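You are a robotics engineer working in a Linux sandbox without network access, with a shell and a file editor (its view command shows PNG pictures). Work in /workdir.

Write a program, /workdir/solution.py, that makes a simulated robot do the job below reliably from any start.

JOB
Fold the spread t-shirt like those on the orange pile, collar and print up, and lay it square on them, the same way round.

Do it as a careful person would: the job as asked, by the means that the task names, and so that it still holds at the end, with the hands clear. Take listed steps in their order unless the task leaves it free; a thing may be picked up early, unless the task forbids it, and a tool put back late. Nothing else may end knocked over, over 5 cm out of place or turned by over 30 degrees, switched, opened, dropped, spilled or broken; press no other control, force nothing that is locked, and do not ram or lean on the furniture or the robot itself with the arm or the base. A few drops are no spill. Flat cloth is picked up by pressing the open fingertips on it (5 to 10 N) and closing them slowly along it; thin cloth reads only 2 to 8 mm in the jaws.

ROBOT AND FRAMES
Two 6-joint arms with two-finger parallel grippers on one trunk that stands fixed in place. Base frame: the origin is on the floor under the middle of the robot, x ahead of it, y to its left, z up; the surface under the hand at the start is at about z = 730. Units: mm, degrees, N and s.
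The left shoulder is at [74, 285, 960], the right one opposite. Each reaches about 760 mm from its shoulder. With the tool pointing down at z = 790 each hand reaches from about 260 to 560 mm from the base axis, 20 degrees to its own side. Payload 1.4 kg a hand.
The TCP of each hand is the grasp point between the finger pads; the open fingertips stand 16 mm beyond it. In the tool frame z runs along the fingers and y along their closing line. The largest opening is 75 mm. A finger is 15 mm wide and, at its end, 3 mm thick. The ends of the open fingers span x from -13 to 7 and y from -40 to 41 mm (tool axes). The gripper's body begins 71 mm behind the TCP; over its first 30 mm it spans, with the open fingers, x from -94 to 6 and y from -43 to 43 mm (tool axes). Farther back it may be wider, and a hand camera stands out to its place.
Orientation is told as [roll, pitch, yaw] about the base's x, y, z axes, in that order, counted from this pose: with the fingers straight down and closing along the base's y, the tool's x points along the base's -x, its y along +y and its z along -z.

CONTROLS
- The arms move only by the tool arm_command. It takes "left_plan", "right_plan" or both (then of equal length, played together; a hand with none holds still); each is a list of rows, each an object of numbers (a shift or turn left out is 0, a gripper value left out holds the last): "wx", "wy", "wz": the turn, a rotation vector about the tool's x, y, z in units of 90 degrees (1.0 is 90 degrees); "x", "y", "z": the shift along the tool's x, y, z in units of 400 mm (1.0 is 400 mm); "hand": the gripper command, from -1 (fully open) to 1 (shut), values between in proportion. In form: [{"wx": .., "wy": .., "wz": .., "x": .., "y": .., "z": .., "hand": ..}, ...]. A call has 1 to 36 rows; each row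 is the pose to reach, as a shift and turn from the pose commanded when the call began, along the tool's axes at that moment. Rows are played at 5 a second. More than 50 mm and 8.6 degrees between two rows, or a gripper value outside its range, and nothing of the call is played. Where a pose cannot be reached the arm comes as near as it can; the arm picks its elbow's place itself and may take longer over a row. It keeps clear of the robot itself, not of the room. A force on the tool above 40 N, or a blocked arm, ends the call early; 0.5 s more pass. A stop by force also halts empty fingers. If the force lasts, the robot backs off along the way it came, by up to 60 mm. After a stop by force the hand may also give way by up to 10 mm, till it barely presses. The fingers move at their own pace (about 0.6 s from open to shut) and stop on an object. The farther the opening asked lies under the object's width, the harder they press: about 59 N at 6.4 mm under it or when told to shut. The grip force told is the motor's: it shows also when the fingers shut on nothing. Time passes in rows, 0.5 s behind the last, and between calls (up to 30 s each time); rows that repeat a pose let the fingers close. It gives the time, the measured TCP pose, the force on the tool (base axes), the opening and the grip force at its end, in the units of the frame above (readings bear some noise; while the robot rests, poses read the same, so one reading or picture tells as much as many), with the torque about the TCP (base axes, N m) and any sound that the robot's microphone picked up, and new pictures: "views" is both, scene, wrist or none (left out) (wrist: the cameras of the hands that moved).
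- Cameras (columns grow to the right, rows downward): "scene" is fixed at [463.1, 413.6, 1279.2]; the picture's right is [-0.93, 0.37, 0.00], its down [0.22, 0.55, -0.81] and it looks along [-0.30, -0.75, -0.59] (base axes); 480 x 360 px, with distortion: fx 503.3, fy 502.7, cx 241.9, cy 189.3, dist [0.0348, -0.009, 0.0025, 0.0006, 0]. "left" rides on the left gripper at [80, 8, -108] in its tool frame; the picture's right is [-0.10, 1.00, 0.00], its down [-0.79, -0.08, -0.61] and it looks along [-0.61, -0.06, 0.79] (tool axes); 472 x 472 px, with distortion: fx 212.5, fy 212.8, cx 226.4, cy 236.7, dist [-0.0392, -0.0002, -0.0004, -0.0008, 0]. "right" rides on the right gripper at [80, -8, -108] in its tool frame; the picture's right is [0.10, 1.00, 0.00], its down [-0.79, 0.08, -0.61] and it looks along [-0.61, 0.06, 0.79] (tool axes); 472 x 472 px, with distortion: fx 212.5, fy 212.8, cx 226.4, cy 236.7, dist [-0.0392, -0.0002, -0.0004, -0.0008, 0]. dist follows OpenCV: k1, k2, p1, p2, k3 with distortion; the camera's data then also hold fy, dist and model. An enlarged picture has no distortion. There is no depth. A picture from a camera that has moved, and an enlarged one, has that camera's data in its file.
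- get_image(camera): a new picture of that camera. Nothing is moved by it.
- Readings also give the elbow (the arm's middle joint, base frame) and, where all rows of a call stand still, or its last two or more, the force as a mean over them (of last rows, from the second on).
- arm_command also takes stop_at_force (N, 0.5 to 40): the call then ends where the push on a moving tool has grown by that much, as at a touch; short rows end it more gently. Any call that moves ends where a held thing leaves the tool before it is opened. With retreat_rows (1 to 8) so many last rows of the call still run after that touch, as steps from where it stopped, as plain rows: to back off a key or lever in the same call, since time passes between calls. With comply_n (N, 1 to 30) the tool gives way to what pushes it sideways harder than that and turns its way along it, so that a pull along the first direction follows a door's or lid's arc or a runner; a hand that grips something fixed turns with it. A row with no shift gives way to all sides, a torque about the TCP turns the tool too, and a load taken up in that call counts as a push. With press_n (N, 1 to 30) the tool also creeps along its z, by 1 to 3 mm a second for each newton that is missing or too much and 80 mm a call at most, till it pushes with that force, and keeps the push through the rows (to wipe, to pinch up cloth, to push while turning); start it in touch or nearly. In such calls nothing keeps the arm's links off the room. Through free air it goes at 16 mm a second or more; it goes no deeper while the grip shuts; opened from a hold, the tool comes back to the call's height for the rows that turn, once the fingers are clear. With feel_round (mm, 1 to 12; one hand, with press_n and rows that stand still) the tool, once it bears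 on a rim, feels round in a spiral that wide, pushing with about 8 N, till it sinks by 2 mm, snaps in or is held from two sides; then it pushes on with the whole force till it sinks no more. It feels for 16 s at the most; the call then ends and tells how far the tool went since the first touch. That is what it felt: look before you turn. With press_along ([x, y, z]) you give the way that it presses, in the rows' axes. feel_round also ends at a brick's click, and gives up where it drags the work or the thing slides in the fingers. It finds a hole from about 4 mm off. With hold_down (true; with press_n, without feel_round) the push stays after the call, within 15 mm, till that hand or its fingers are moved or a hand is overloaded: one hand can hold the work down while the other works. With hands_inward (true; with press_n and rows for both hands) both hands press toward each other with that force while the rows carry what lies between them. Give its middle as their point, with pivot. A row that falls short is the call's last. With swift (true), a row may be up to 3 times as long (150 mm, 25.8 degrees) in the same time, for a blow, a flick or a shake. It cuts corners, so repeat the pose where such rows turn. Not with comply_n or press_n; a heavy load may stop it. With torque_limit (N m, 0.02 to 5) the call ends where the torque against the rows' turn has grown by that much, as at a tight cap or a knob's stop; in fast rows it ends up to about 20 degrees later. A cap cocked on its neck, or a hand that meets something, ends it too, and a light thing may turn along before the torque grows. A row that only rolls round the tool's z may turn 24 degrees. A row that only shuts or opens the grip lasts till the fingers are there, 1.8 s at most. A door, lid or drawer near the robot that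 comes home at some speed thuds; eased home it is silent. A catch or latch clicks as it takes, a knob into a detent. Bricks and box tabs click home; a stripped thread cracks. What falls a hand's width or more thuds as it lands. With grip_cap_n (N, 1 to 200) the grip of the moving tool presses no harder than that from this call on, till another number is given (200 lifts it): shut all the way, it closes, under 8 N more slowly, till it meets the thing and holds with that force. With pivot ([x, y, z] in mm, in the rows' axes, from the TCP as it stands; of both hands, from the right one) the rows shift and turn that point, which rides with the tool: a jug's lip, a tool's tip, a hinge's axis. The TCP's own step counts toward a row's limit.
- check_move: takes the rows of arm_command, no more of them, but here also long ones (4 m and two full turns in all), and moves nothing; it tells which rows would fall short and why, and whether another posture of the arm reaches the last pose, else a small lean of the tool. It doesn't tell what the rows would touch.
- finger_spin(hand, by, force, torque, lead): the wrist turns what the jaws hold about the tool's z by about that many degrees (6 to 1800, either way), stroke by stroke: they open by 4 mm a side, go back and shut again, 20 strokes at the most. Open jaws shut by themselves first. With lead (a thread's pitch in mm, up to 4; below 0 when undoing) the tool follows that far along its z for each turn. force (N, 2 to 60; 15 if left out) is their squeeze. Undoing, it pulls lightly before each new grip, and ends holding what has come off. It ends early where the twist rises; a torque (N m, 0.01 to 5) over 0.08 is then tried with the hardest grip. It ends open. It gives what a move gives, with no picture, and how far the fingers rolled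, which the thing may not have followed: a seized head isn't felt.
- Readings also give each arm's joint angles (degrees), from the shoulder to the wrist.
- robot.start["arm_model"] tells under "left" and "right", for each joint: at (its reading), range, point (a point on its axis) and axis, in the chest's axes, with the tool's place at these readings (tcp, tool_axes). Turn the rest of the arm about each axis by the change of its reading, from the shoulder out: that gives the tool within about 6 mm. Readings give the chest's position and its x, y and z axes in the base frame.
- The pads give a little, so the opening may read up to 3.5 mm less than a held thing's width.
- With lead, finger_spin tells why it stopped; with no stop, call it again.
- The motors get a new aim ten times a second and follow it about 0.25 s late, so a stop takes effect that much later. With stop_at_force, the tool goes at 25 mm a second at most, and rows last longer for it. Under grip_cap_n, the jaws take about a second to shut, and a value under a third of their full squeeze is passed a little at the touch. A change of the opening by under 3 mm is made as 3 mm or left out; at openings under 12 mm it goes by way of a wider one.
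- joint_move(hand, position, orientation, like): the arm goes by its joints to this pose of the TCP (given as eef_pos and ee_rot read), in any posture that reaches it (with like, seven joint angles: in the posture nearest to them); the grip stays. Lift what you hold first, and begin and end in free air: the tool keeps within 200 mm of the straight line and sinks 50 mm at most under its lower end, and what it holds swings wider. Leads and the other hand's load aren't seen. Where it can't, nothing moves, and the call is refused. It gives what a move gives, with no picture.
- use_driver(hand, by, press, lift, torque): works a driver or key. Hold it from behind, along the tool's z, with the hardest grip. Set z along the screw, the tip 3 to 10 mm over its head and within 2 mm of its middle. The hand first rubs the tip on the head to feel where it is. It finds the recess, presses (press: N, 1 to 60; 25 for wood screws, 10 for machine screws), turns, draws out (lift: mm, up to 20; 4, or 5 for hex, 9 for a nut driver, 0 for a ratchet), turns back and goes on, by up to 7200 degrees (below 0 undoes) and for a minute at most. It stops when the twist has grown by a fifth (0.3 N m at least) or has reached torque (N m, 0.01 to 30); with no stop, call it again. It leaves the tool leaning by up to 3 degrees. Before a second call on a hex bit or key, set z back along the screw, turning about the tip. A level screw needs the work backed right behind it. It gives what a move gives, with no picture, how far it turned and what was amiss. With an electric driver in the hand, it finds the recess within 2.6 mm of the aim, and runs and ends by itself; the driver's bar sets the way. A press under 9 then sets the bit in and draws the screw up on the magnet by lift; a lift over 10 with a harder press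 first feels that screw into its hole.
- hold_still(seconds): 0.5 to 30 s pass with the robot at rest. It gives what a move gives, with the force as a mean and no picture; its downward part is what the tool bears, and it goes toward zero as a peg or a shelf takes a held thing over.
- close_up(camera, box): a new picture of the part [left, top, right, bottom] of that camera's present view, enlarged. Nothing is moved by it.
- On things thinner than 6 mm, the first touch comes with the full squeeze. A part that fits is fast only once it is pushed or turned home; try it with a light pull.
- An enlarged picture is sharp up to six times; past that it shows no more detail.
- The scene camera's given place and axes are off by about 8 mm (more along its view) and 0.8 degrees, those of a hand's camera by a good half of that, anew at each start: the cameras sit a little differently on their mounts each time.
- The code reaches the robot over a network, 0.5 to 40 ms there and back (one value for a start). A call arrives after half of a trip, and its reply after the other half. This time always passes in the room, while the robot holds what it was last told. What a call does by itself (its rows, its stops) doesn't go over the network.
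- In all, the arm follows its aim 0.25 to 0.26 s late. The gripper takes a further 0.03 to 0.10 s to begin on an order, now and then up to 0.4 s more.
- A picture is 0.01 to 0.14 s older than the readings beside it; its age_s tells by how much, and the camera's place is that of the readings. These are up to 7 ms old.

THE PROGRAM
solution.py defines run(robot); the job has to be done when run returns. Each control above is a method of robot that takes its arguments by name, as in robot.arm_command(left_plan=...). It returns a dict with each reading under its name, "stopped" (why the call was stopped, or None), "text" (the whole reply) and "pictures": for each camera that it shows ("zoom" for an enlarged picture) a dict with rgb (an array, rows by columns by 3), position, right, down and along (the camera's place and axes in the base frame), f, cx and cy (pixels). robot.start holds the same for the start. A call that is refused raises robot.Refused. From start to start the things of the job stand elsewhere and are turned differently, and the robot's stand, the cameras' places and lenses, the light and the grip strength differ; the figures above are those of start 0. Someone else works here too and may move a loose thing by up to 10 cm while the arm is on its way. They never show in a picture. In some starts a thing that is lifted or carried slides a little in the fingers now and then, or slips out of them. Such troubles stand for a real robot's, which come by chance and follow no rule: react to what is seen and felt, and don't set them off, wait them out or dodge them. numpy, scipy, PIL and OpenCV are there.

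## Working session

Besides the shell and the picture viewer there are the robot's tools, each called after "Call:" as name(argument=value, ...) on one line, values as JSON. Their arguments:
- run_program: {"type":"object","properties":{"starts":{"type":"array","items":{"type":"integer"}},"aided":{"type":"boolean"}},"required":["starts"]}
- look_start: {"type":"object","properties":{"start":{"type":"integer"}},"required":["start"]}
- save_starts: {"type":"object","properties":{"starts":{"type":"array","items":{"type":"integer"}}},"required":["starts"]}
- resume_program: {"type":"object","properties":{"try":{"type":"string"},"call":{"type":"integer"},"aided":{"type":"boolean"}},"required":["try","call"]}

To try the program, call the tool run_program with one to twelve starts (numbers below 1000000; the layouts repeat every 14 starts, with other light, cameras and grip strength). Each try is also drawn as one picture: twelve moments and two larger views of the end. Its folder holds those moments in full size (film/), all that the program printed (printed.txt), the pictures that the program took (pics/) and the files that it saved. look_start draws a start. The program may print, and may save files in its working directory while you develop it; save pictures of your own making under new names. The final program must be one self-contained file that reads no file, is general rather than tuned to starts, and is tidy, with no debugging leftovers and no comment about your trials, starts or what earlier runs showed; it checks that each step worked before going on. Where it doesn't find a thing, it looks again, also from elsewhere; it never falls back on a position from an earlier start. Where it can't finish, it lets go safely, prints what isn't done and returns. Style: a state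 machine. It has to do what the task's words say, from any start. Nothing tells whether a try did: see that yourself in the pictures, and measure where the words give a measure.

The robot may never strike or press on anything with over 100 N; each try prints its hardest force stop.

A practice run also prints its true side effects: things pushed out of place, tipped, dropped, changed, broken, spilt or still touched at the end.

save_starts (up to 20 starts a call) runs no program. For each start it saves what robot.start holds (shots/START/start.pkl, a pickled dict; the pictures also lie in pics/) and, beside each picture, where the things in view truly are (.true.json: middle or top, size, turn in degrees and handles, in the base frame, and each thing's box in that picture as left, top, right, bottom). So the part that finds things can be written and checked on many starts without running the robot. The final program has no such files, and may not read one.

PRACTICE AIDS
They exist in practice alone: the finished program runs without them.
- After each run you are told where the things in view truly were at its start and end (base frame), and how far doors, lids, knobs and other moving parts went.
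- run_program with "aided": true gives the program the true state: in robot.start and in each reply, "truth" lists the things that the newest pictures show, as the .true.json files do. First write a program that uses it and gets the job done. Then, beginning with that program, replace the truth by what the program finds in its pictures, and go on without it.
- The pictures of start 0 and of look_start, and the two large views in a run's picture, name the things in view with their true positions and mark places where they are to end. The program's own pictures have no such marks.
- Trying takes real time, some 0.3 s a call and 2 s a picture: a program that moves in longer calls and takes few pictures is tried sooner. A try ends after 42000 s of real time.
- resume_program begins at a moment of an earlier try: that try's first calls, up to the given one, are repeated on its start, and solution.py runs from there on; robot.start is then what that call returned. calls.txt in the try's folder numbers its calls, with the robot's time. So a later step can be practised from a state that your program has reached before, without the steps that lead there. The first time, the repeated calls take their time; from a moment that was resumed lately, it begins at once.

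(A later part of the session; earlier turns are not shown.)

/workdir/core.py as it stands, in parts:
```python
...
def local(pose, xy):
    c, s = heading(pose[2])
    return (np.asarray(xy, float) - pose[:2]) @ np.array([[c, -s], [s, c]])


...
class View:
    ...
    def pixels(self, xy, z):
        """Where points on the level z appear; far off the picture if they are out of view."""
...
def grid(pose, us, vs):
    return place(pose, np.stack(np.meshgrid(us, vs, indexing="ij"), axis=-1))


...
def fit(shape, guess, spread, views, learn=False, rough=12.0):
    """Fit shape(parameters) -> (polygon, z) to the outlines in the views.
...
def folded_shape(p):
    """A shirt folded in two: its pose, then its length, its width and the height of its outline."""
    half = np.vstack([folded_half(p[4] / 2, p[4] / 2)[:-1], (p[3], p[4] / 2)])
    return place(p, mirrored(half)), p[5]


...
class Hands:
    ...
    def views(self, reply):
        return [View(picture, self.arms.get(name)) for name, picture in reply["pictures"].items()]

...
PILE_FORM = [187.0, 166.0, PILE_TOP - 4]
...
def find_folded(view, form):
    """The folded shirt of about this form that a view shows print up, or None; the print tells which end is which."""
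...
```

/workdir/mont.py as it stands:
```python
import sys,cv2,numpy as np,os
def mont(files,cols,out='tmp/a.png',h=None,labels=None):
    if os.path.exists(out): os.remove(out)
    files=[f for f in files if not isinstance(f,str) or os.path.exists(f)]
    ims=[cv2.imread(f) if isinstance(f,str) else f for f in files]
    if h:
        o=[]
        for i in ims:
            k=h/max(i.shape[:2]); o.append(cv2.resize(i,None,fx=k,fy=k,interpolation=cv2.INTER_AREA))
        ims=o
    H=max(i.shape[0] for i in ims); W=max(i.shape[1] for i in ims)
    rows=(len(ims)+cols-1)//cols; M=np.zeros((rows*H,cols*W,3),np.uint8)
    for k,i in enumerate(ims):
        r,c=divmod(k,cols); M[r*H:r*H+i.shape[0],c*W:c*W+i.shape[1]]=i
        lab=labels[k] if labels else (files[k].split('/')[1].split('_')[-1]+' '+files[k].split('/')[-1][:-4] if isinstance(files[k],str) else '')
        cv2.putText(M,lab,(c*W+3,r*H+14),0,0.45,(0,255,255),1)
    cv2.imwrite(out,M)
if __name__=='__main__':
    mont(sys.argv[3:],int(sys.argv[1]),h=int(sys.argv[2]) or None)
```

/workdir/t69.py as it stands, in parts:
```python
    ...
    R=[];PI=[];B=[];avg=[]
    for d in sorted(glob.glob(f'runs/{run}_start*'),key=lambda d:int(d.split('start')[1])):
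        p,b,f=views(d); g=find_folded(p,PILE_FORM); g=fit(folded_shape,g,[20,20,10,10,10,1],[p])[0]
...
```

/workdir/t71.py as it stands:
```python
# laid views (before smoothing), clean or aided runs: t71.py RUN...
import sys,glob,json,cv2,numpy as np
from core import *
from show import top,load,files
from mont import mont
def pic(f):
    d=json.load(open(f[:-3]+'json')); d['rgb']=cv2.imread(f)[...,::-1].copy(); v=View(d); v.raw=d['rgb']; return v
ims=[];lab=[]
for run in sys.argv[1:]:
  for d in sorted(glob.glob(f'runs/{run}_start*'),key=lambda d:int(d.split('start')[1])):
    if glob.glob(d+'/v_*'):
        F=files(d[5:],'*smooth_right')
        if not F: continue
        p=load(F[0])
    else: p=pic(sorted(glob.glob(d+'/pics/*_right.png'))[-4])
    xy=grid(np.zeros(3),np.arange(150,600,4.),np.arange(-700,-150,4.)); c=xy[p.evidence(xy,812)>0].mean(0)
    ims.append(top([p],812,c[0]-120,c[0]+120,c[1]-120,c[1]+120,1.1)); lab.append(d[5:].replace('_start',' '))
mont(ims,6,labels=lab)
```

View /workdir/tmp/a1.png

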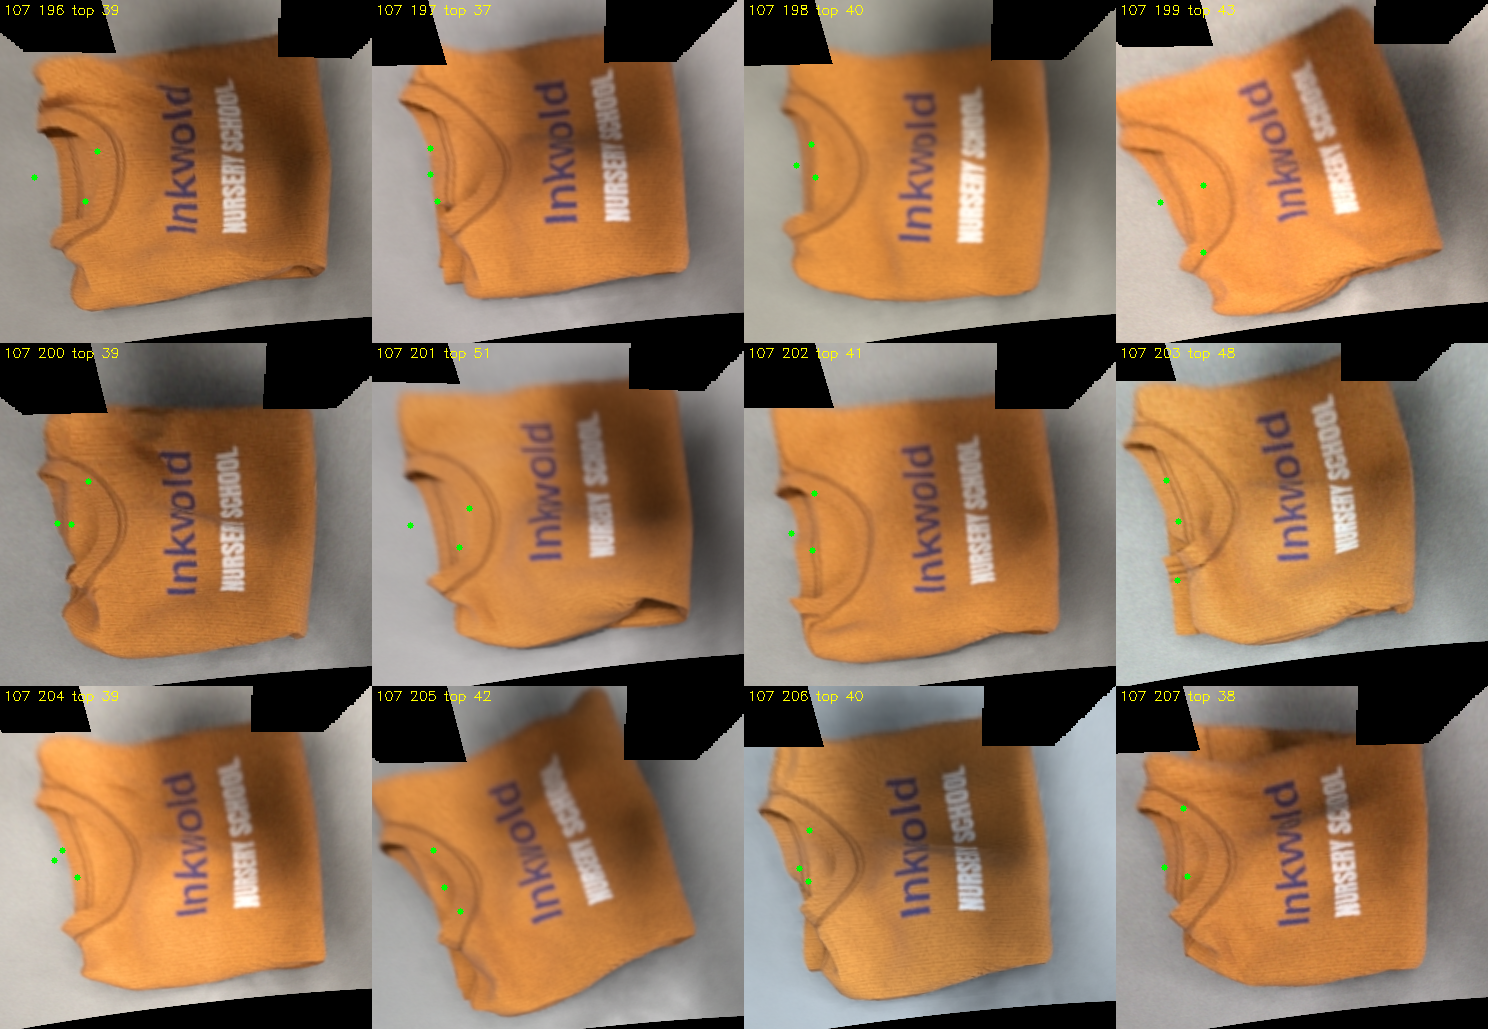

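View /workdir/tmp/a2.png

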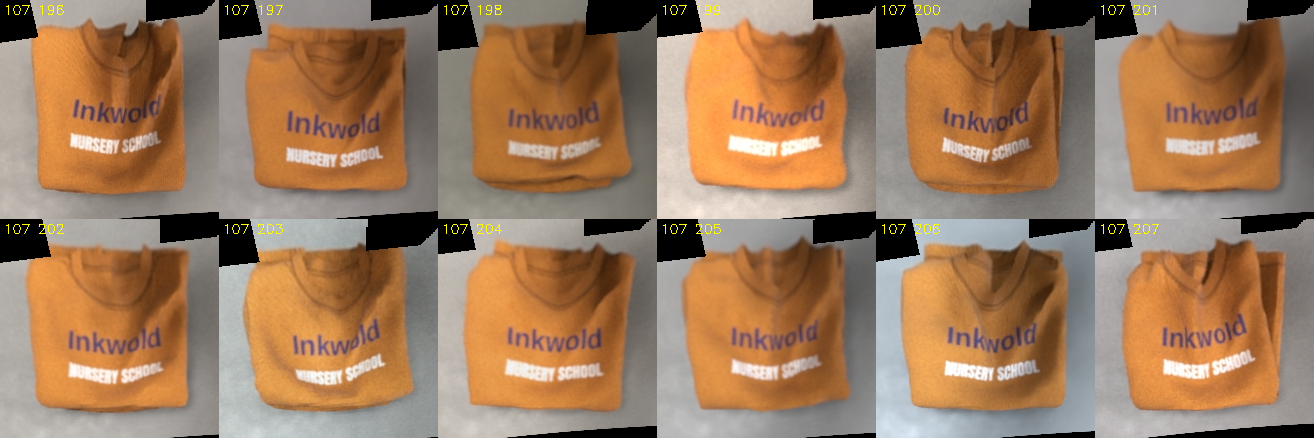

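View /workdir/tmp/a3.png

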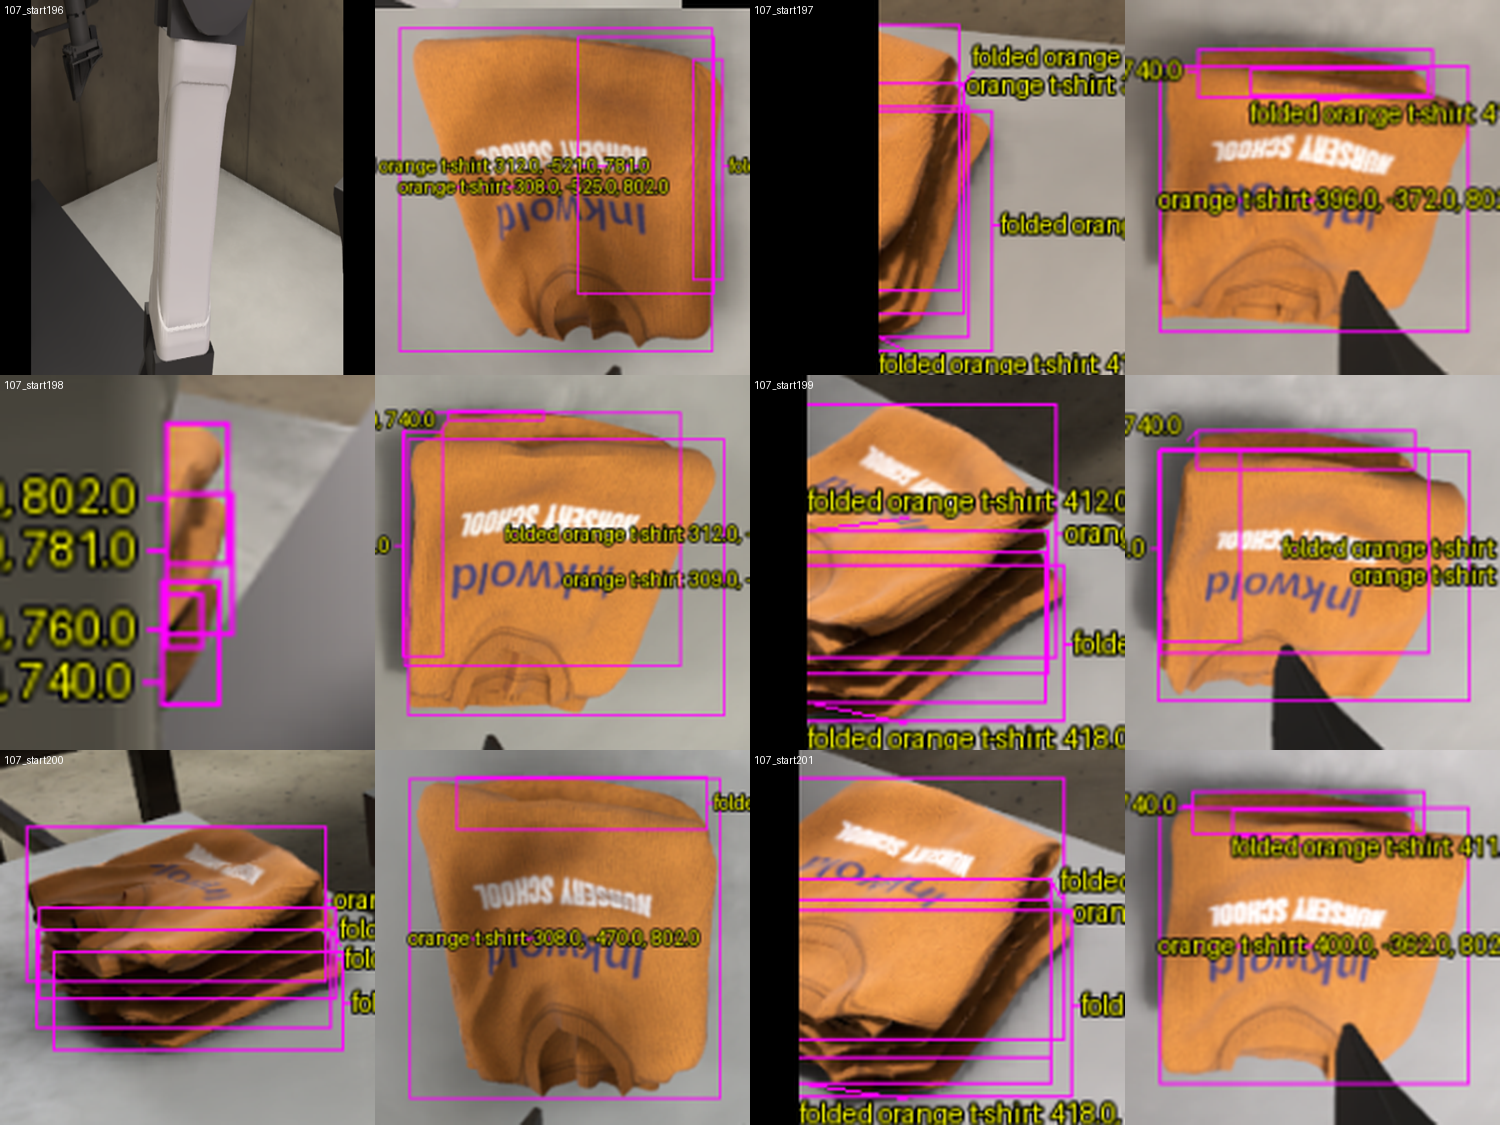

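View /workdir/tmp/a4.png

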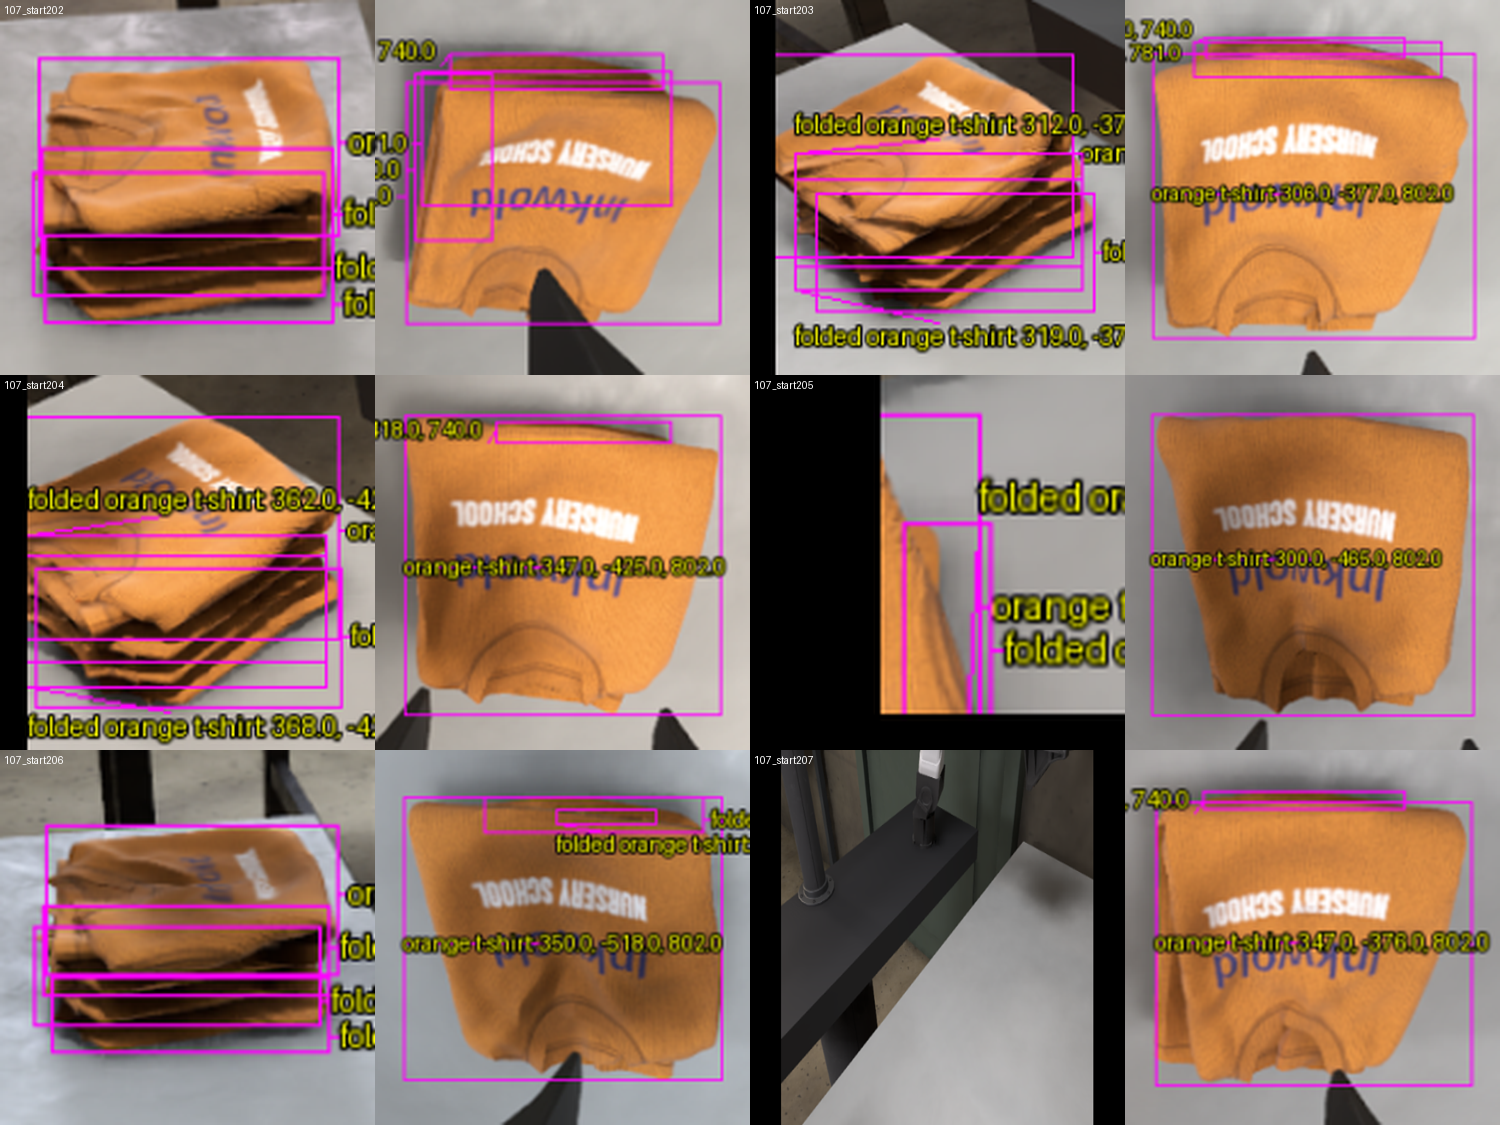

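```bash
cd /workdir && sed -n 230,412p p5_job.py
```

```text
    def find_laid(self):
        """Measure the shirt that has been laid on the pile; it lies higher than those below, and so looks larger."""
        views = [self.pile_view(self.pile_middle), self.pile_view(self.pile_middle, second=True)]
        guess = find_folded(views[0], self.pile[3:] + (0, 0, THICKNESS))
        if guess is None:
            raise Trouble("no print shows on top of the pile")
        rise = fit(folded_shape, guess, [20, 20, 8, 1, 1, 40], views, rough=20.0)[0][5] - self.pile[5]
        laid = fit(folded_shape, guess, [20, 20, 8, 15, 15, 1], views, rough=20.0)[0]
        self.note("laid", laid - self.pile, rise, likeness(views, *folded_shape(laid)))
        if rise < THICKNESS / 2 or likeness(views, *folded_shape(laid)) < 0.7:
            raise Trouble("no folded shirt has come to lie on the pile")
        return laid

    def find_hem(self, hem):
        """The frame at the middle of the hem, as the left hand sees it while the shoulders hang over it."""
        def end(p):
            return place(p, [(-300, -p[3]), (0, -p[3]), (0, p[3]), (-300, p[3])]), CLOTH + 6

        view, half = self.hands.look("left")[0], self.shirt[[4, 6]].mean()
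        view.keep_edges(place(hem, [(-120, -half - 45), (50, -half - 45), (50, half + 45), (-120, half + 45)]), CLOTH)
        found, _, agree = fit(end, np.r_[hem, half], [15, 18, 4, 3], [view], rough=20.0)
        self.note("hem", found[:3], found[:3] - hem, agree, len(view.edge))
        return found[:3] if agree[0] > 0.7 else hem

    # ------------------------------------------------------------ handling

    def approach(self, side, pose):
        p, R = pose
        return [self.arms[side].holding(p + R @ FINGERTIP + UP * lift, R) for lift in (HOVER + 40, HOVER)]

    def hover(self, poses):
        """Bring the open hands over these poses; returns each one's picture."""
        if not all(poses.values()):
            raise Trouble("the shirt lies out of reach")
        self.hands.move({side: self.approach(side, pose) for side, pose in poses.items()}, dict.fromkeys(poses, OPEN), rest=1)
        return dict(zip(poses, self.hands.look(*poses)))

    def press_on(self, poses, opening):
        """Press the open fingertips on the cloth; returns each hand's picture."""
        self.hands.go({side: raised(pose, 48) for side, pose in poses.items()}, dict.fromkeys(poses, opening))
        self.hands.press(poses, PINCH_FORCE)
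        views = self.without_pile(self.hands.look(*poses))
        like = max(likeness([view], *self.outline(), reach=280) for view in views)
        self.note("pressed", like)
        if like < 0.4 and not any(arm.holds for arm in self.arms.values()):
            raise Trouble("the shirt has been moved")
        return dict(zip(poses, views))

    def pinch(self, slides, opening):
        """Close the fingertips slowly along the cloth, each hand sliding as told meanwhile."""
        shares = np.linspace(0, 1, 9)[1:]
        self.hands.slide({side: np.outer(shares, at(slide, 0)) for side, slide in slides.items()},
                         dict.fromkeys(slides, opening * (1 - shares)))
        self.hands.grip(dict.fromkeys(slides, SHUT))
        self.note_look(*slides)

    def check_hold(self, sides, complaint="the cloth slipped from the fingers"):
        if not all(self.arms[side].holds for side in sides):
            raise Trouble(complaint)

    def sweep_in(self, edges):
        """Pinch the cloth at its edge: one finger bears on it, the other sweeps the edge in from the table."""
        def pose_at(side):
            edge = edges[side]
            return self.arms[side].touching(at(points[side] + outward[side] * (EDGE_OPENING / 2 - edge.bite), CLOTH),
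                                            wrap(self.shirt[2] + edge.yaw), roll=edge.dip * np.sign(wrap(edge.yaw - edge.outward)))

        def inner_finger(side):
            return self.arms[side].tip - at(outward[side], 0) * EDGE_OPENING / 2

        outward = {side: heading(self.shirt[2] + edge.outward) for side, edge in edges.items()}
        points = {side: place(self.shirt, edge.uv) for side, edge in edges.items()}
        poses, offsets = {side: pose_at(side) for side in edges}, {}
        for side, view in self.hover(poses).items():
            point = place(self.track(view), edges[side].uv)
            offsets[side] = point - points[side]
            points[side] = point + outward[side] * (view.border(point, outward[side], CLOTH) or 0)
            poses[side] = pose_at(side) or poses[side]
        for side, view in self.press_on(poses, EDGE_OPENING).items():
            bite = view.overhang(inner_finger(side), outward[side])
            self.note("overhang", side, bite)
            if bite < LEAST_BITE:
                points[side] = points[side] - outward[side] * min(edges[side].bite + 2 - bite, RETRIES[-1])
                self.hands.go({side: raised(poses[side], 25)}, step=25.0)
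                view = self.press_on({side: pose_at(side) or poses[side]}, EDGE_OPENING)[side]
                self.note("overhang again", side, view.overhang(inner_finger(side), outward[side]))
        holds = {side: Hold(local(self.shirt, inner_finger(side)[:2] - offsets[side]), offsets[side]) for side in edges}
        self.pinch({side: -outward[side] * (EDGE_OPENING / 2 + edge.lag) for side, edge in edges.items()}, EDGE_OPENING)
        return holds

    def take_edges(self, edges, thickness):
        """Take these edges; a hand that has caught less than this thickness of cloth tries again, farther in."""
        holds = self.sweep_in(edges)
        for more in RETRIES:
            again = {side: edge._replace(bite=edge.bite + more, lag=edge.lag + more) for side, edge in edges.items()
                     if self.arms[side].opening < thickness}
            if again:
                self.note("again", *again)
                self.hands.grip(dict.fromkeys(again, EDGE_OPENING))
                self.hands.go({side: raised(self.arms[side].goal, 40) for side in again}, step=25.0)
                holds.update(self.sweep_in(again))
        self.check_hold(edges, "the fingers did not catch the cloth")
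        return holds

    def take_shoulders(self):
        """Take the strip by both shoulders: the left hand first, which then leans back to make room for the right."""
        def take(side, fold):
            edge = SHOULDER_EDGES[side]
            return self.take_edges({side: edge._replace(uv=edge.uv + (0, fold))}, 2.0)

        left = self.arms["left"]
        self.hands.go({"right": PARK["right"]})
        holds = take("left", self.shirt[5])
        self.hands.go({"left": left.holding(left.tip + UP * 14, attitude(self.shirt[2] - 90, *WAITING))})
        return {**holds, **take("right", -self.shirt[3])}

    def release(self, openings, sweeps):
        """Let go with both hands, brush over what was pinched so that it falls flat, and rise."""
        self.check_hold(SIDES)
        self.note_look(*SIDES, "scene")
        self.hands.grip(openings)
        routes = {}
        for side, sweep in sweeps.items():
            p, R = self.arms[side].goal
            routes[side] = [self.arms[side].holding(p + R @ FINGERTIP + at(sweep * share, z), R)
                            for share, z in ((0.5, sweep[2]), (1, sweep[2]), (1.1, max(sweep[2] + 16, 35)), (0.5, 110))]
        self.hands.move(routes, step=28.0)

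    def brush_collar(self):
        """Pass a fingertip just over the far shoulder, to turn it forward if it has stayed folded back."""
        arm = self.arms["right"]
        start, end = (arm.holding(at(place(self.shirt, uv), TABLE + z), tool(self.shirt[2] + 90)) for uv, z in COLLAR_PASS)
        self.hands.move({"right": [raised(start, 70), raised(start, 25)]}, {"right": SHUT})
        sag = arm.goal[0][2] - arm.pose[0][2]
        self.note("sag", sag)
        self.hands.move({"right": [raised(start, sag), raised(end, sag), raised(end, 60)]}, step=22.0)

    def drag(self, side, route):
        other = SIDES[side == "left"]
        self.hands.go({side: raised(route[0], HOVER), other: PARK[other]}, {side: SHUT})
        self.hands.press({side: route[0]}, 4.0)
        arm = self.arms[side]
        depth = arm.told[0][2] - arm.nudged(*route[0], -arm.error[:6])[0][2]
        told = [arm.nudged(*raised(pose, depth), -arm.error[:6]) for pose in route[1:]]
        self.hands.send(subdivide({side: arm.told}, {side: told}, 22.0, 7.5))
        arm.goal = route[-1]
        self.hands.go({side: raised(route[-1], HOVER)}, step=35.0)

    def flip_poses(self, shirts):
        return {side: self.arms[side].touching(at(place(shirt, FLIP_GRIPS[side]), CLOTH), wrap(shirt[2]))
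                for side, shirt in shirts.items()}

    def ready_to_flip(self):
        poses = self.flip_poses(dict.fromkeys(SIDES, self.shirt))
        if not all(poses.values()) or gap(self.arms, poses) < 45 or any(R[2, 2] > -0.92 for _, R in poses.values()):
            return False
        closer = {side: (p + (0, inward, 0), R) for (side, (p, R)), inward in zip(poses.items(), (-10, 10))}
        return self.hands.possible({side: self.approach(side, pose) + [pose] for side, pose in closer.items()})

    def bite(self):
        """Slide one finger under the fold of the halved shirt and close the other on it from above."""
        arm, yaw, out = self.arms["right"], self.shirt[2] + 90, heading(self.shirt[2])
        across, spot = tool(yaw, 0, BITE_ROLL)[:, 1] * OPEN / 2, place(self.shirt, (self.shirt[3] + 15, 0))
        if depth_in(folded_shape(self.pile)[0], [spot])[0] > -35:
            raise Trouble("the fold lies too close to the pile")
        pose = arm.touching(at(spot, TABLE + 1) + across, yaw, roll=BITE_ROLL)
        self.track(self.hover({"right": pose})["right"])
        self.hands.go({"right": raised(pose, 45)})
        self.hands.press({"right": pose}, 3.0)
        skimming = raised(pose, arm.tip[2] - (pose[0] + pose[1] @ FINGERTIP)[2] + BITE_CLEARANCE)
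        self.hands.go({"right": raised(skimming, 12)})
        self.hands.go({"right": skimming})
        self.note_look("right")
        self.hands.go({"right": (skimming[0] - at(out, 0) * BITE_SLIDE, skimming[1])}, step=12.0)
        shares = np.linspace(0, 1, 7)[1:]
        p, R = arm.goal
        self.hands.send({"right": arm.aims([(p - across * (1, 1, 0.75) * share, R) for share in shares])},
                        {"right": OPEN * (1 - shares)})
        self.hands.grip({"right": SHUT})
        self.note_look("right")
        arm.goal = arm.pose
        self.check_hold(["right"], "the fingers did not catch the fold")
```

```bash
cd /workdir && python t71.py 093 072 107 && cp tmp/a.png tmp/a1.png; grep -v "^$" runs/107_start196/log.txt | tail -90 | cut -c1-200
```

```text
  #111 t120.3 r1071 r tip[539,-67,733] err[9,-12,-3] told[-28,1,-34] F[5,-1,10] op 2.6/59 
      T mid [491  82 737] top 764 neck [498 -85 748] hem [466 281 501 272] slv [430 -13 531 -31]
  #112 t121.0 r1080 r tip[539,-67,733] err[9,-12,-3] told[-28,1,-34] F[5,0,9] op 2.6/59 
  > grips [34.3 51.6] [-1.6  1.7] [ 51.9 -41.4] [-7.7 -1.5]
  #114 t126.0 r1147 l tip[447,-40,852] err[4,1,-4] told[-3,-1,9] F[3,-3,-1] op 2.3/59 | r tip[553,-43,839] err[-3,2,0] told[6,1,-6] F[-7,-2,0] op 2.5/59 
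      T mid [494  -7 766] top 864 neck [502 -38 857] hem [470 118 506 110] slv [441 -18 497  25]
  > hem [499.  107.3  91.4] [-0.2  7.3  0.7] [1.] 98
  #116 t128.6 r1184 l tip[440,87,756] err[-1,-1,1] told[-5,3,-12] F[1,0,1] op 2.3/59 | r tip[542,58,745] err[-13,0,-5] told[10,1,-6] F[2,1,4] op 2.5/59 
      T mid [492  46 742] top 774 neck [489  73 759] hem [474 119 509 110] slv [440  80 510  96]
      T mid [495  47 742] top 774 neck [492  74 760] hem [476 120 512 111] slv [443  81 513  97]
  #120 t134.2 r1276 l tip[443,88,755] err[2,0,-1] told[-7,2,-11] F[0,0,2] op 18.3/0 | r tip[551,66,752] err[-5,7,1] told[1,-7,-12] F[0,0,2] op 39.4/0 
      T mid [502  45 743] top 782 neck [492  65 764] hem [481 118 517 111] slv [449  78 519  96]
  #121 t136.2 r1304 l tip[437,105,868] err[7,-2,3] told[-4,0,6] F[1,1,-2] op 18.3/0 | r tip[567,84,857] err[6,4,-4] told[-3,-6,17] F[-1,0,-1] op 39.5/0 
      T mid [502  49 743] top 769 neck [498 155 732] hem [481 119 516 111] slv [448  79 519  96]
  #122 t138.1 r1313 l tip[445,249,925] err[7,-6,-3] told[-7,11,-1] F[-4,0,0] op 18.3/0 
  #123 t139.9 r1315 l tip[316,430,978] err[2,0,3] told[-7,-2,-2] F[2,2,2] op 18.3/0 
  #124 t141.8 r1316 r tip[530,19,783] err[-6,-4,-2] told[3,3,-12] F[0,-1,1] op 0.0/46 
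  > sag 2.34
  #125 t144.3 r1324 r tip[532,133,806] err[-1,0,-10] told[0,5,25] F[-1,-1,-1] op 0.0/45 
== carry after call 125
  #126 t148.6 r1327 r tip[313,-513,995] err[-1,-1,-1] told[-2,-3,-1] F[-2,3,-3] op 75.0/0 
  #128 t151.1 r1329 r tip[324,-561,926] err[-1,-2,-1] told[6,-3,-4] F[-3,5,-2] op 75.0/0 
  > pile [ 400.3 -531.  -180.   190.6  164.4  785.8] 1.0
  #130 t154.9 r1333 r tip[491,-1,888] err[-2,2,-1] told[0,-2,-5] F[-6,-4,-2] op 75.0/0 
  #132 t157.1 r1335 r tip[487,-16,892] err[0,-1,0] told[-4,-3,-5] F[1,-1,0] op 75.0/0 
  > located [487.3 149.8 -81.1 202.  169.  745.6] 0.99 0.72
  #134 t160.2 r1337 r tip[515,-38,836] err[-1,-2,-5] told[-1,1,-7] F[-1,-1,1] op 75.0/0 
  > tracked right [0.1 7.2 0.4] 0.98
  #136 t161.0 r1339 r tip[513,-38,797] err[-3,-1,-3] told[6,4,-1] F[-7,-2,-1] op 75.0/0 
  #137 t161.7 r1339 r tip[522,-35,790] err[6,1,10] told[-4,1,-16] F[1,0,2] op 75.0/0 
  #138 t162.5 r1340 r tip[517,-36,770] err[1,0,2] told[-4,1,-12] F[0,0,1] op 75.0/0 
  #139 t163.6 r1340 r tip[512,-38,754] err[-4,-1,-2] told[-6,-2,-19] F[0,-1,4] op 74.9/0 
  #140 t164.3 r1341 r tip[510,-39,755] err[-6,-3,-14] told[5,4,17] F[-2,0,-1] op 75.0/0 
  #141 t165.1 r1342 r tip[509,-39,755] err[-7,-3,-3] told[5,5,1] F[-7,-1,0] op 75.0/0 
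  #143 t166.2 r1347 r tip[508,-4,760] err[-3,0,2] told[4,4,-7] F[-7,-2,1] op 75.0/0 
  #144 t168.5 r1379 r tip[519,-31,745] err[7,-26,-13] told[-4,-6,-16] F[1,1,2] op 4.5/12 
      T mid [504  42 743] top 772 neck [499 141 732] hem [483 108 516 105] slv [449  71 520  91]
  #145 t169.2 r1391 r tip[519,-31,745] err[7,-26,-13] told[-4,-5,-16] F[1,1,2] op 4.5/12 
  > bite 18.72 3.6
  #147 t176.2 r1499 r tip[420,-542,864] err[-1,-2,-6] told[-6,2,11] F[6,-4,0] op 4.4/10 
      T mid [ 439 -531  793] top 888 neck [ 514 -538  734] hem [ 469 -518  462 -553] slv [ 447 -481  448 -551]
== lay after call 147
  > pile in place 1.0
  #149 t179.6 r1565 r tip[230,-535,805] err[-3,5,-3] told[1,0,-3] F[1,0,2] op 4.3/10 
      T mid [ 308 -526  804] top 831 neck [ 402 -547  809] hem [ 385 -513  373 -551] slv [ 346 -478  359 -547]
  #152 t180.7 r1583 r tip[232,-539,806] err[0,1,-2] told[-1,4,-4] F[0,0,2] op 40.3/0 
      T mid [ 309 -526  803] top 828 neck [ 404 -546  809] hem [ 387 -513  376 -553] slv [ 347 -477  359 -547]
  #153 t182.8 r1587 r tip[200,-541,928] err[1,-2,-1] told[-1,1,9] F[1,0,-2] op 40.3/0 
== smooth after call 153
  #154 t186.3 r1589 r tip[311,-515,994] err[0,1,-1] told[0,-3,-1] F[-4,2,-3] op 75.0/0 
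  #156 t188.7 r1591 r tip[326,-560,924] err[-2,-2,-2] told[6,-3,-2] F[-4,4,-2] op 75.0/0 
  > laid [ 2.1  0.7  1.6  1.9 -5.8 30.2] 25.92 1.0
  #158 t191.0 r1594 r tip[341,-522,849] err[-3,4,-2] told[4,-5,6] F[4,-2,0] op 15.3/0 
  #159 t191.9 r1596 r tip[343,-526,825] err[-2,0,4] told[-1,0,-12] F[1,0,1] op 15.3/0 
  #160 t192.7 r1606 r tip[344,-526,810] err[-1,0,2] told[-2,2,-11] F[1,-1,1] op 15.3/0 
  #161 t193.6 r1624 r tip[344,-526,800] err[-1,0,4] told[-7,8,-19] F[1,0,7] op 15.3/0 
  #162 t195.3 r1662 r tip[343,-546,803] err[-2,7,3] told[-6,1,-18] F[-2,4,8] op 61.9/0 
  #163 t196.5 r1682 r tip[350,-556,854] err[5,-2,-1] told[-4,0,11] F[1,1,0] op 61.9/0 
  #164 t197.4 r1687 r tip[277,-539,851] err[-3,4,0] told[4,-5,2] F[2,-2,0] op 15.2/0 
  #165 t198.3 r1688 r tip[276,-540,820] err[-4,3,-1] told[1,-1,-9] F[0,1,0] op 15.2/0 
  #166 t199.1 r1700 r tip[278,-542,808] err[-2,2,0] told[-1,1,-9] F[0,1,2] op 15.2/0 
  #167 t200.0 r1718 r tip[279,-543,799] err[-1,1,3] told[-7,8,-17] F[1,1,8] op 15.2/0 
  #168 t201.8 r1763 r tip[279,-570,801] err[-2,7,1] told[-6,1,-15] F[-2,3,8] op 75.0/0 
  #169 t202.9 r1790 r tip[287,-580,855] err[6,-3,-1] told[-5,-1,11] F[0,0,0] op 75.0/0 
  #170 t204.0 r1795 r tip[278,-527,848] err[-2,-4,-3] told[2,6,1] F[-3,4,-1] op 15.0/0 
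  #171 t205.0 r1796 r tip[277,-522,820] err[-3,2,-1] told[2,3,-9] F[-1,0,0] op 15.0/0 
  #172 t205.7 r1802 r tip[278,-523,808] err[-1,1,0] told[1,5,-9] F[-1,0,1] op 15.0/0 
  #173 t206.6 r1821 r tip[279,-523,799] err[-1,1,3] told[-3,8,-15] F[0,0,6] op 15.0/0 
  #174 t208.4 r1876 r tip[278,-500,800] err[-1,-10,-1] told[-3,18,-11] F[0,-4,8] op 75.0/0 
      T mid [ 308 -526  802] top 824 neck [ 403 -541  810] hem [ 387 -512  375 -553] slv [ 346 -478  358 -547]
  #175 t209.3 r1898 r tip[285,-497,856] err[6,-7,0] told[-1,9,9] F[-1,0,-1] op 75.0/0 
  #176 t212.1 r1908 r tip[286,-476,851] err[-1,2,0] told[0,-4,2] F[3,-2,0] op 15.3/0 
  #177 t213.0 r1910 r tip[283,-474,820] err[-3,4,-1] told[-1,-3,-7] F[1,0,1] op 15.3/0 
  #178 t213.7 r1921 r tip[284,-476,807] err[-2,3,-1] told[-2,-1,-8] F[1,1,2] op 15.3/0 
  #179 t214.7 r1938 r tip[285,-477,798] err[-1,1,2] told[-8,4,-14] F[1,-1,6] op 15.3/0 
      T mid [ 308 -526  802] top 825 neck [ 404 -538  808] hem [ 388 -512  375 -553] slv [ 346 -477  358 -546]
  #180 t216.4 r1984 r tip[308,-471,801] err[-11,0,0] told[1,4,-12] F[-4,0,9] op 74.8/0 
  #181 t217.5 r2010 r tip[324,-479,858] err[4,-7,2] told[-1,7,7] F[-2,-1,-2] op 74.8/0 
  #182 t220.5 r2015 r tip[353,-578,850] err[-4,5,-1] told[6,-8,-3] F[-4,3,0] op 15.0/0 
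  #183 t221.4 r2019 r tip[352,-581,820] err[-4,2,-1] told[1,-1,-9] F[0,-1,1] op 15.0/0 
  #184 t222.1 r2032 r tip[355,-583,809] err[-1,0,1] told[-1,2,-11] F[0,-2,1] op 15.0/0 
  #185 t223.3 r2062 r tip[356,-584,799] err[-1,0,3] told[-7,9,-21] F[2,-2,7] op 15.0/0 
      T mid [ 308 -526  802] top 824 neck [ 404 -537  806] hem [ 388 -512  372 -557] slv [ 348 -479  358 -548]
  #186 t225.0 r2107 r tip[355,-608,802] err[-2,9,2] told[-5,0,-20] F[-4,4,7] op 75.0/0 
  #187 t226.2 r2126 r tip[361,-620,852] err[3,-3,-4] told[-3,-1,15] F[1,0,-1] op 75.0/0 
== inspect after call 187
  #188 t227.9 r2128 r tip[310,-514,995] err[-1,2,-1] told[1,4,9] F[-1,0,-3] op 75.0/0 
  #190 t230.1 r2130 r tip[328,-558,927] err[1,0,0] told[5,-4,-4] F[-3,4,-1] op 75.0/0 
  > laid [ 0.  -0.7 -0.3 -1.2 -2.3 30.2] 28.65 1.0
  #192 t232.4 r2133 l tip[311,429,977] err[-4,-1,2] told[3,0,-4] F[-2,-1,-1] op 18.3/0 | r tip[319,-431,975] err[4,-1,1] told[-6,5,1] F[3,-2,1] op 75.0/0 
```

View /workdir/tmp/a1.png

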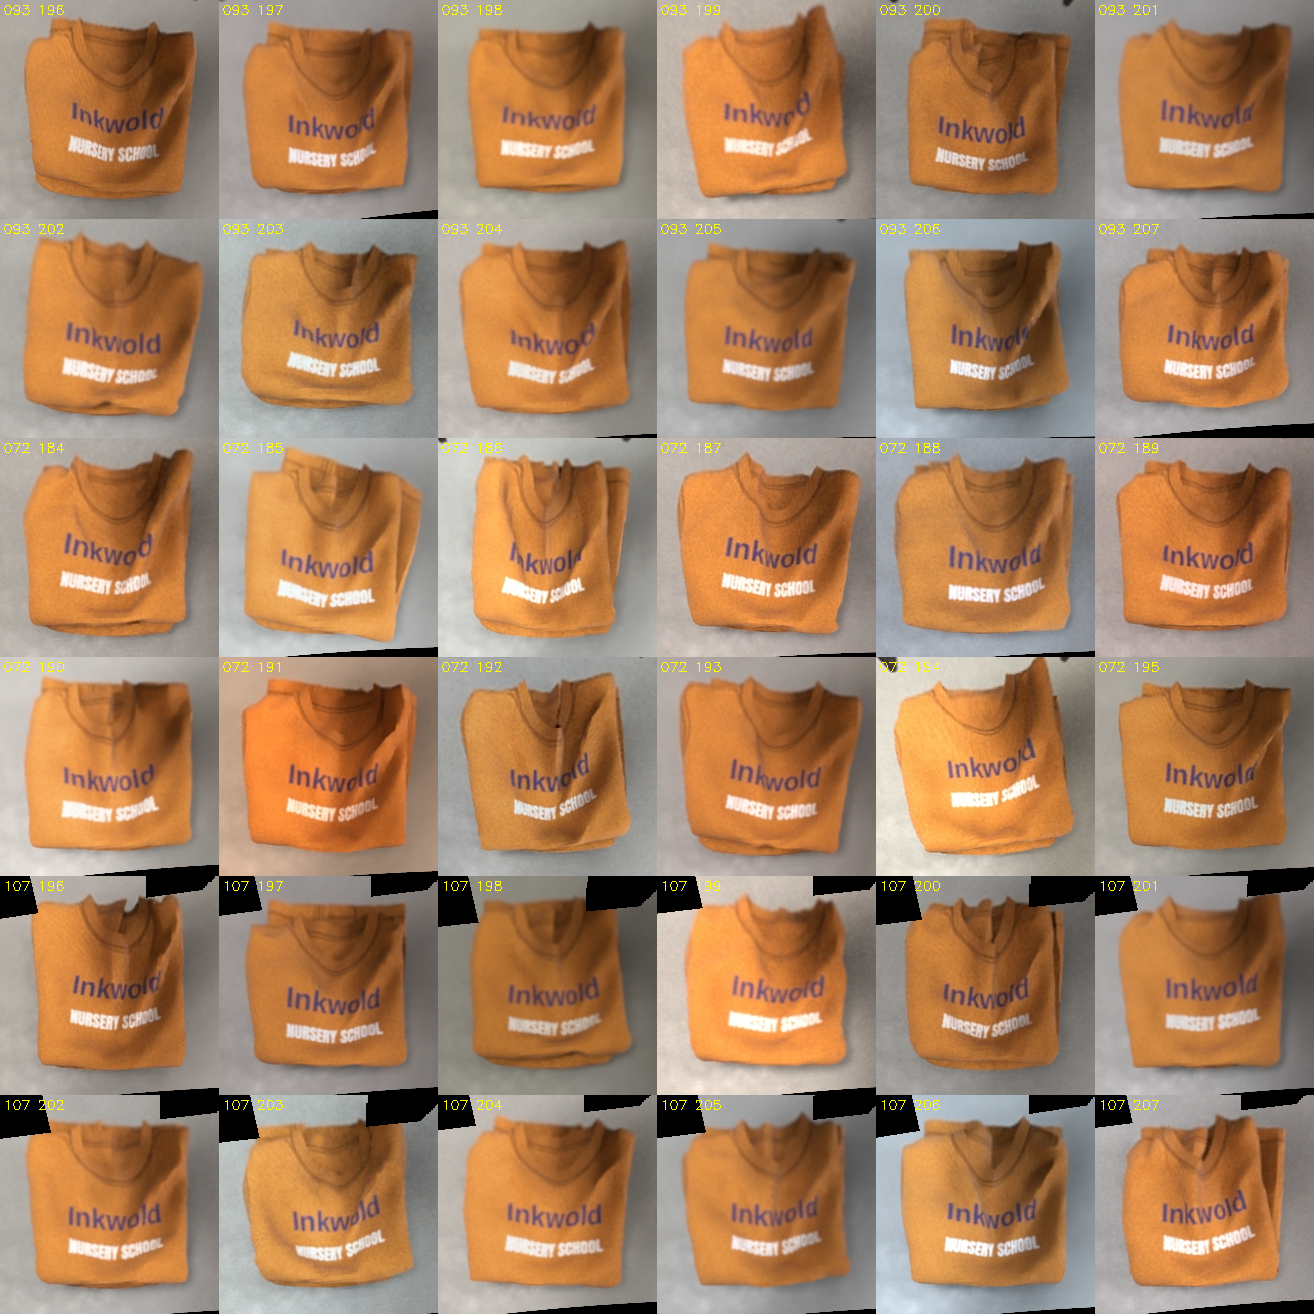

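```bash
cd /workdir && cat > t86.py <<'EOF'
# laid and final views in the pile's frame, clean or aided runs: t86.py RUN [starts]
import sys,glob,json,cv2,numpy as np
from core import *
from t69 import views
from mont import mont
run=sys.argv[1]; ims=[];lab=[]
def crop(v,frame,z,r=0.75):
    us,vs=np.arange(-25,215,r),np.arange(-120,120,r); xy=grid(frame,us,vs)
    px=v.pixels(xy,z); im=cv2.remap(v.raw,px[...,0],px[...,1],cv2.INTER_CUBIC)
    return im
for d in sorted(glob.glob(f'runs/{run}_start*'),key=lambda d:int(d.split('start')[1])):
    if len(sys.argv)>2 and d.split('start')[1] not in sys.argv[2:]: continue
    p,b,f=views(d); g=find_folded(p,PILE_FORM); g=fit(folded_shape,g,[20,20,10,10,10,1],[p])[0]
    for v,n in ((b,'laid'),(f,'final')) if len(sys.argv)>2 else ((f,'final'),):
        im=crop(v,g[:3],812)
        P=local(g[:3],folded_shape(g)[0]); q=np.c_[(P[:,1]+120)/.75,(P[:,0]+25)/.75].astype(np.int32)
        cv2.polylines(im,[q],True,(0,255,0),1)
        ims.append(im); lab.append(d[5:].replace('_start',' ')+' '+n)
mont(ims,4,labels=lab)
EOF
python t86.py 107 && cp tmp/a.png tmp/a1.png && python t86.py 093 && cp tmp/a.png tmp/a2.png
```

```text
(no output)
```

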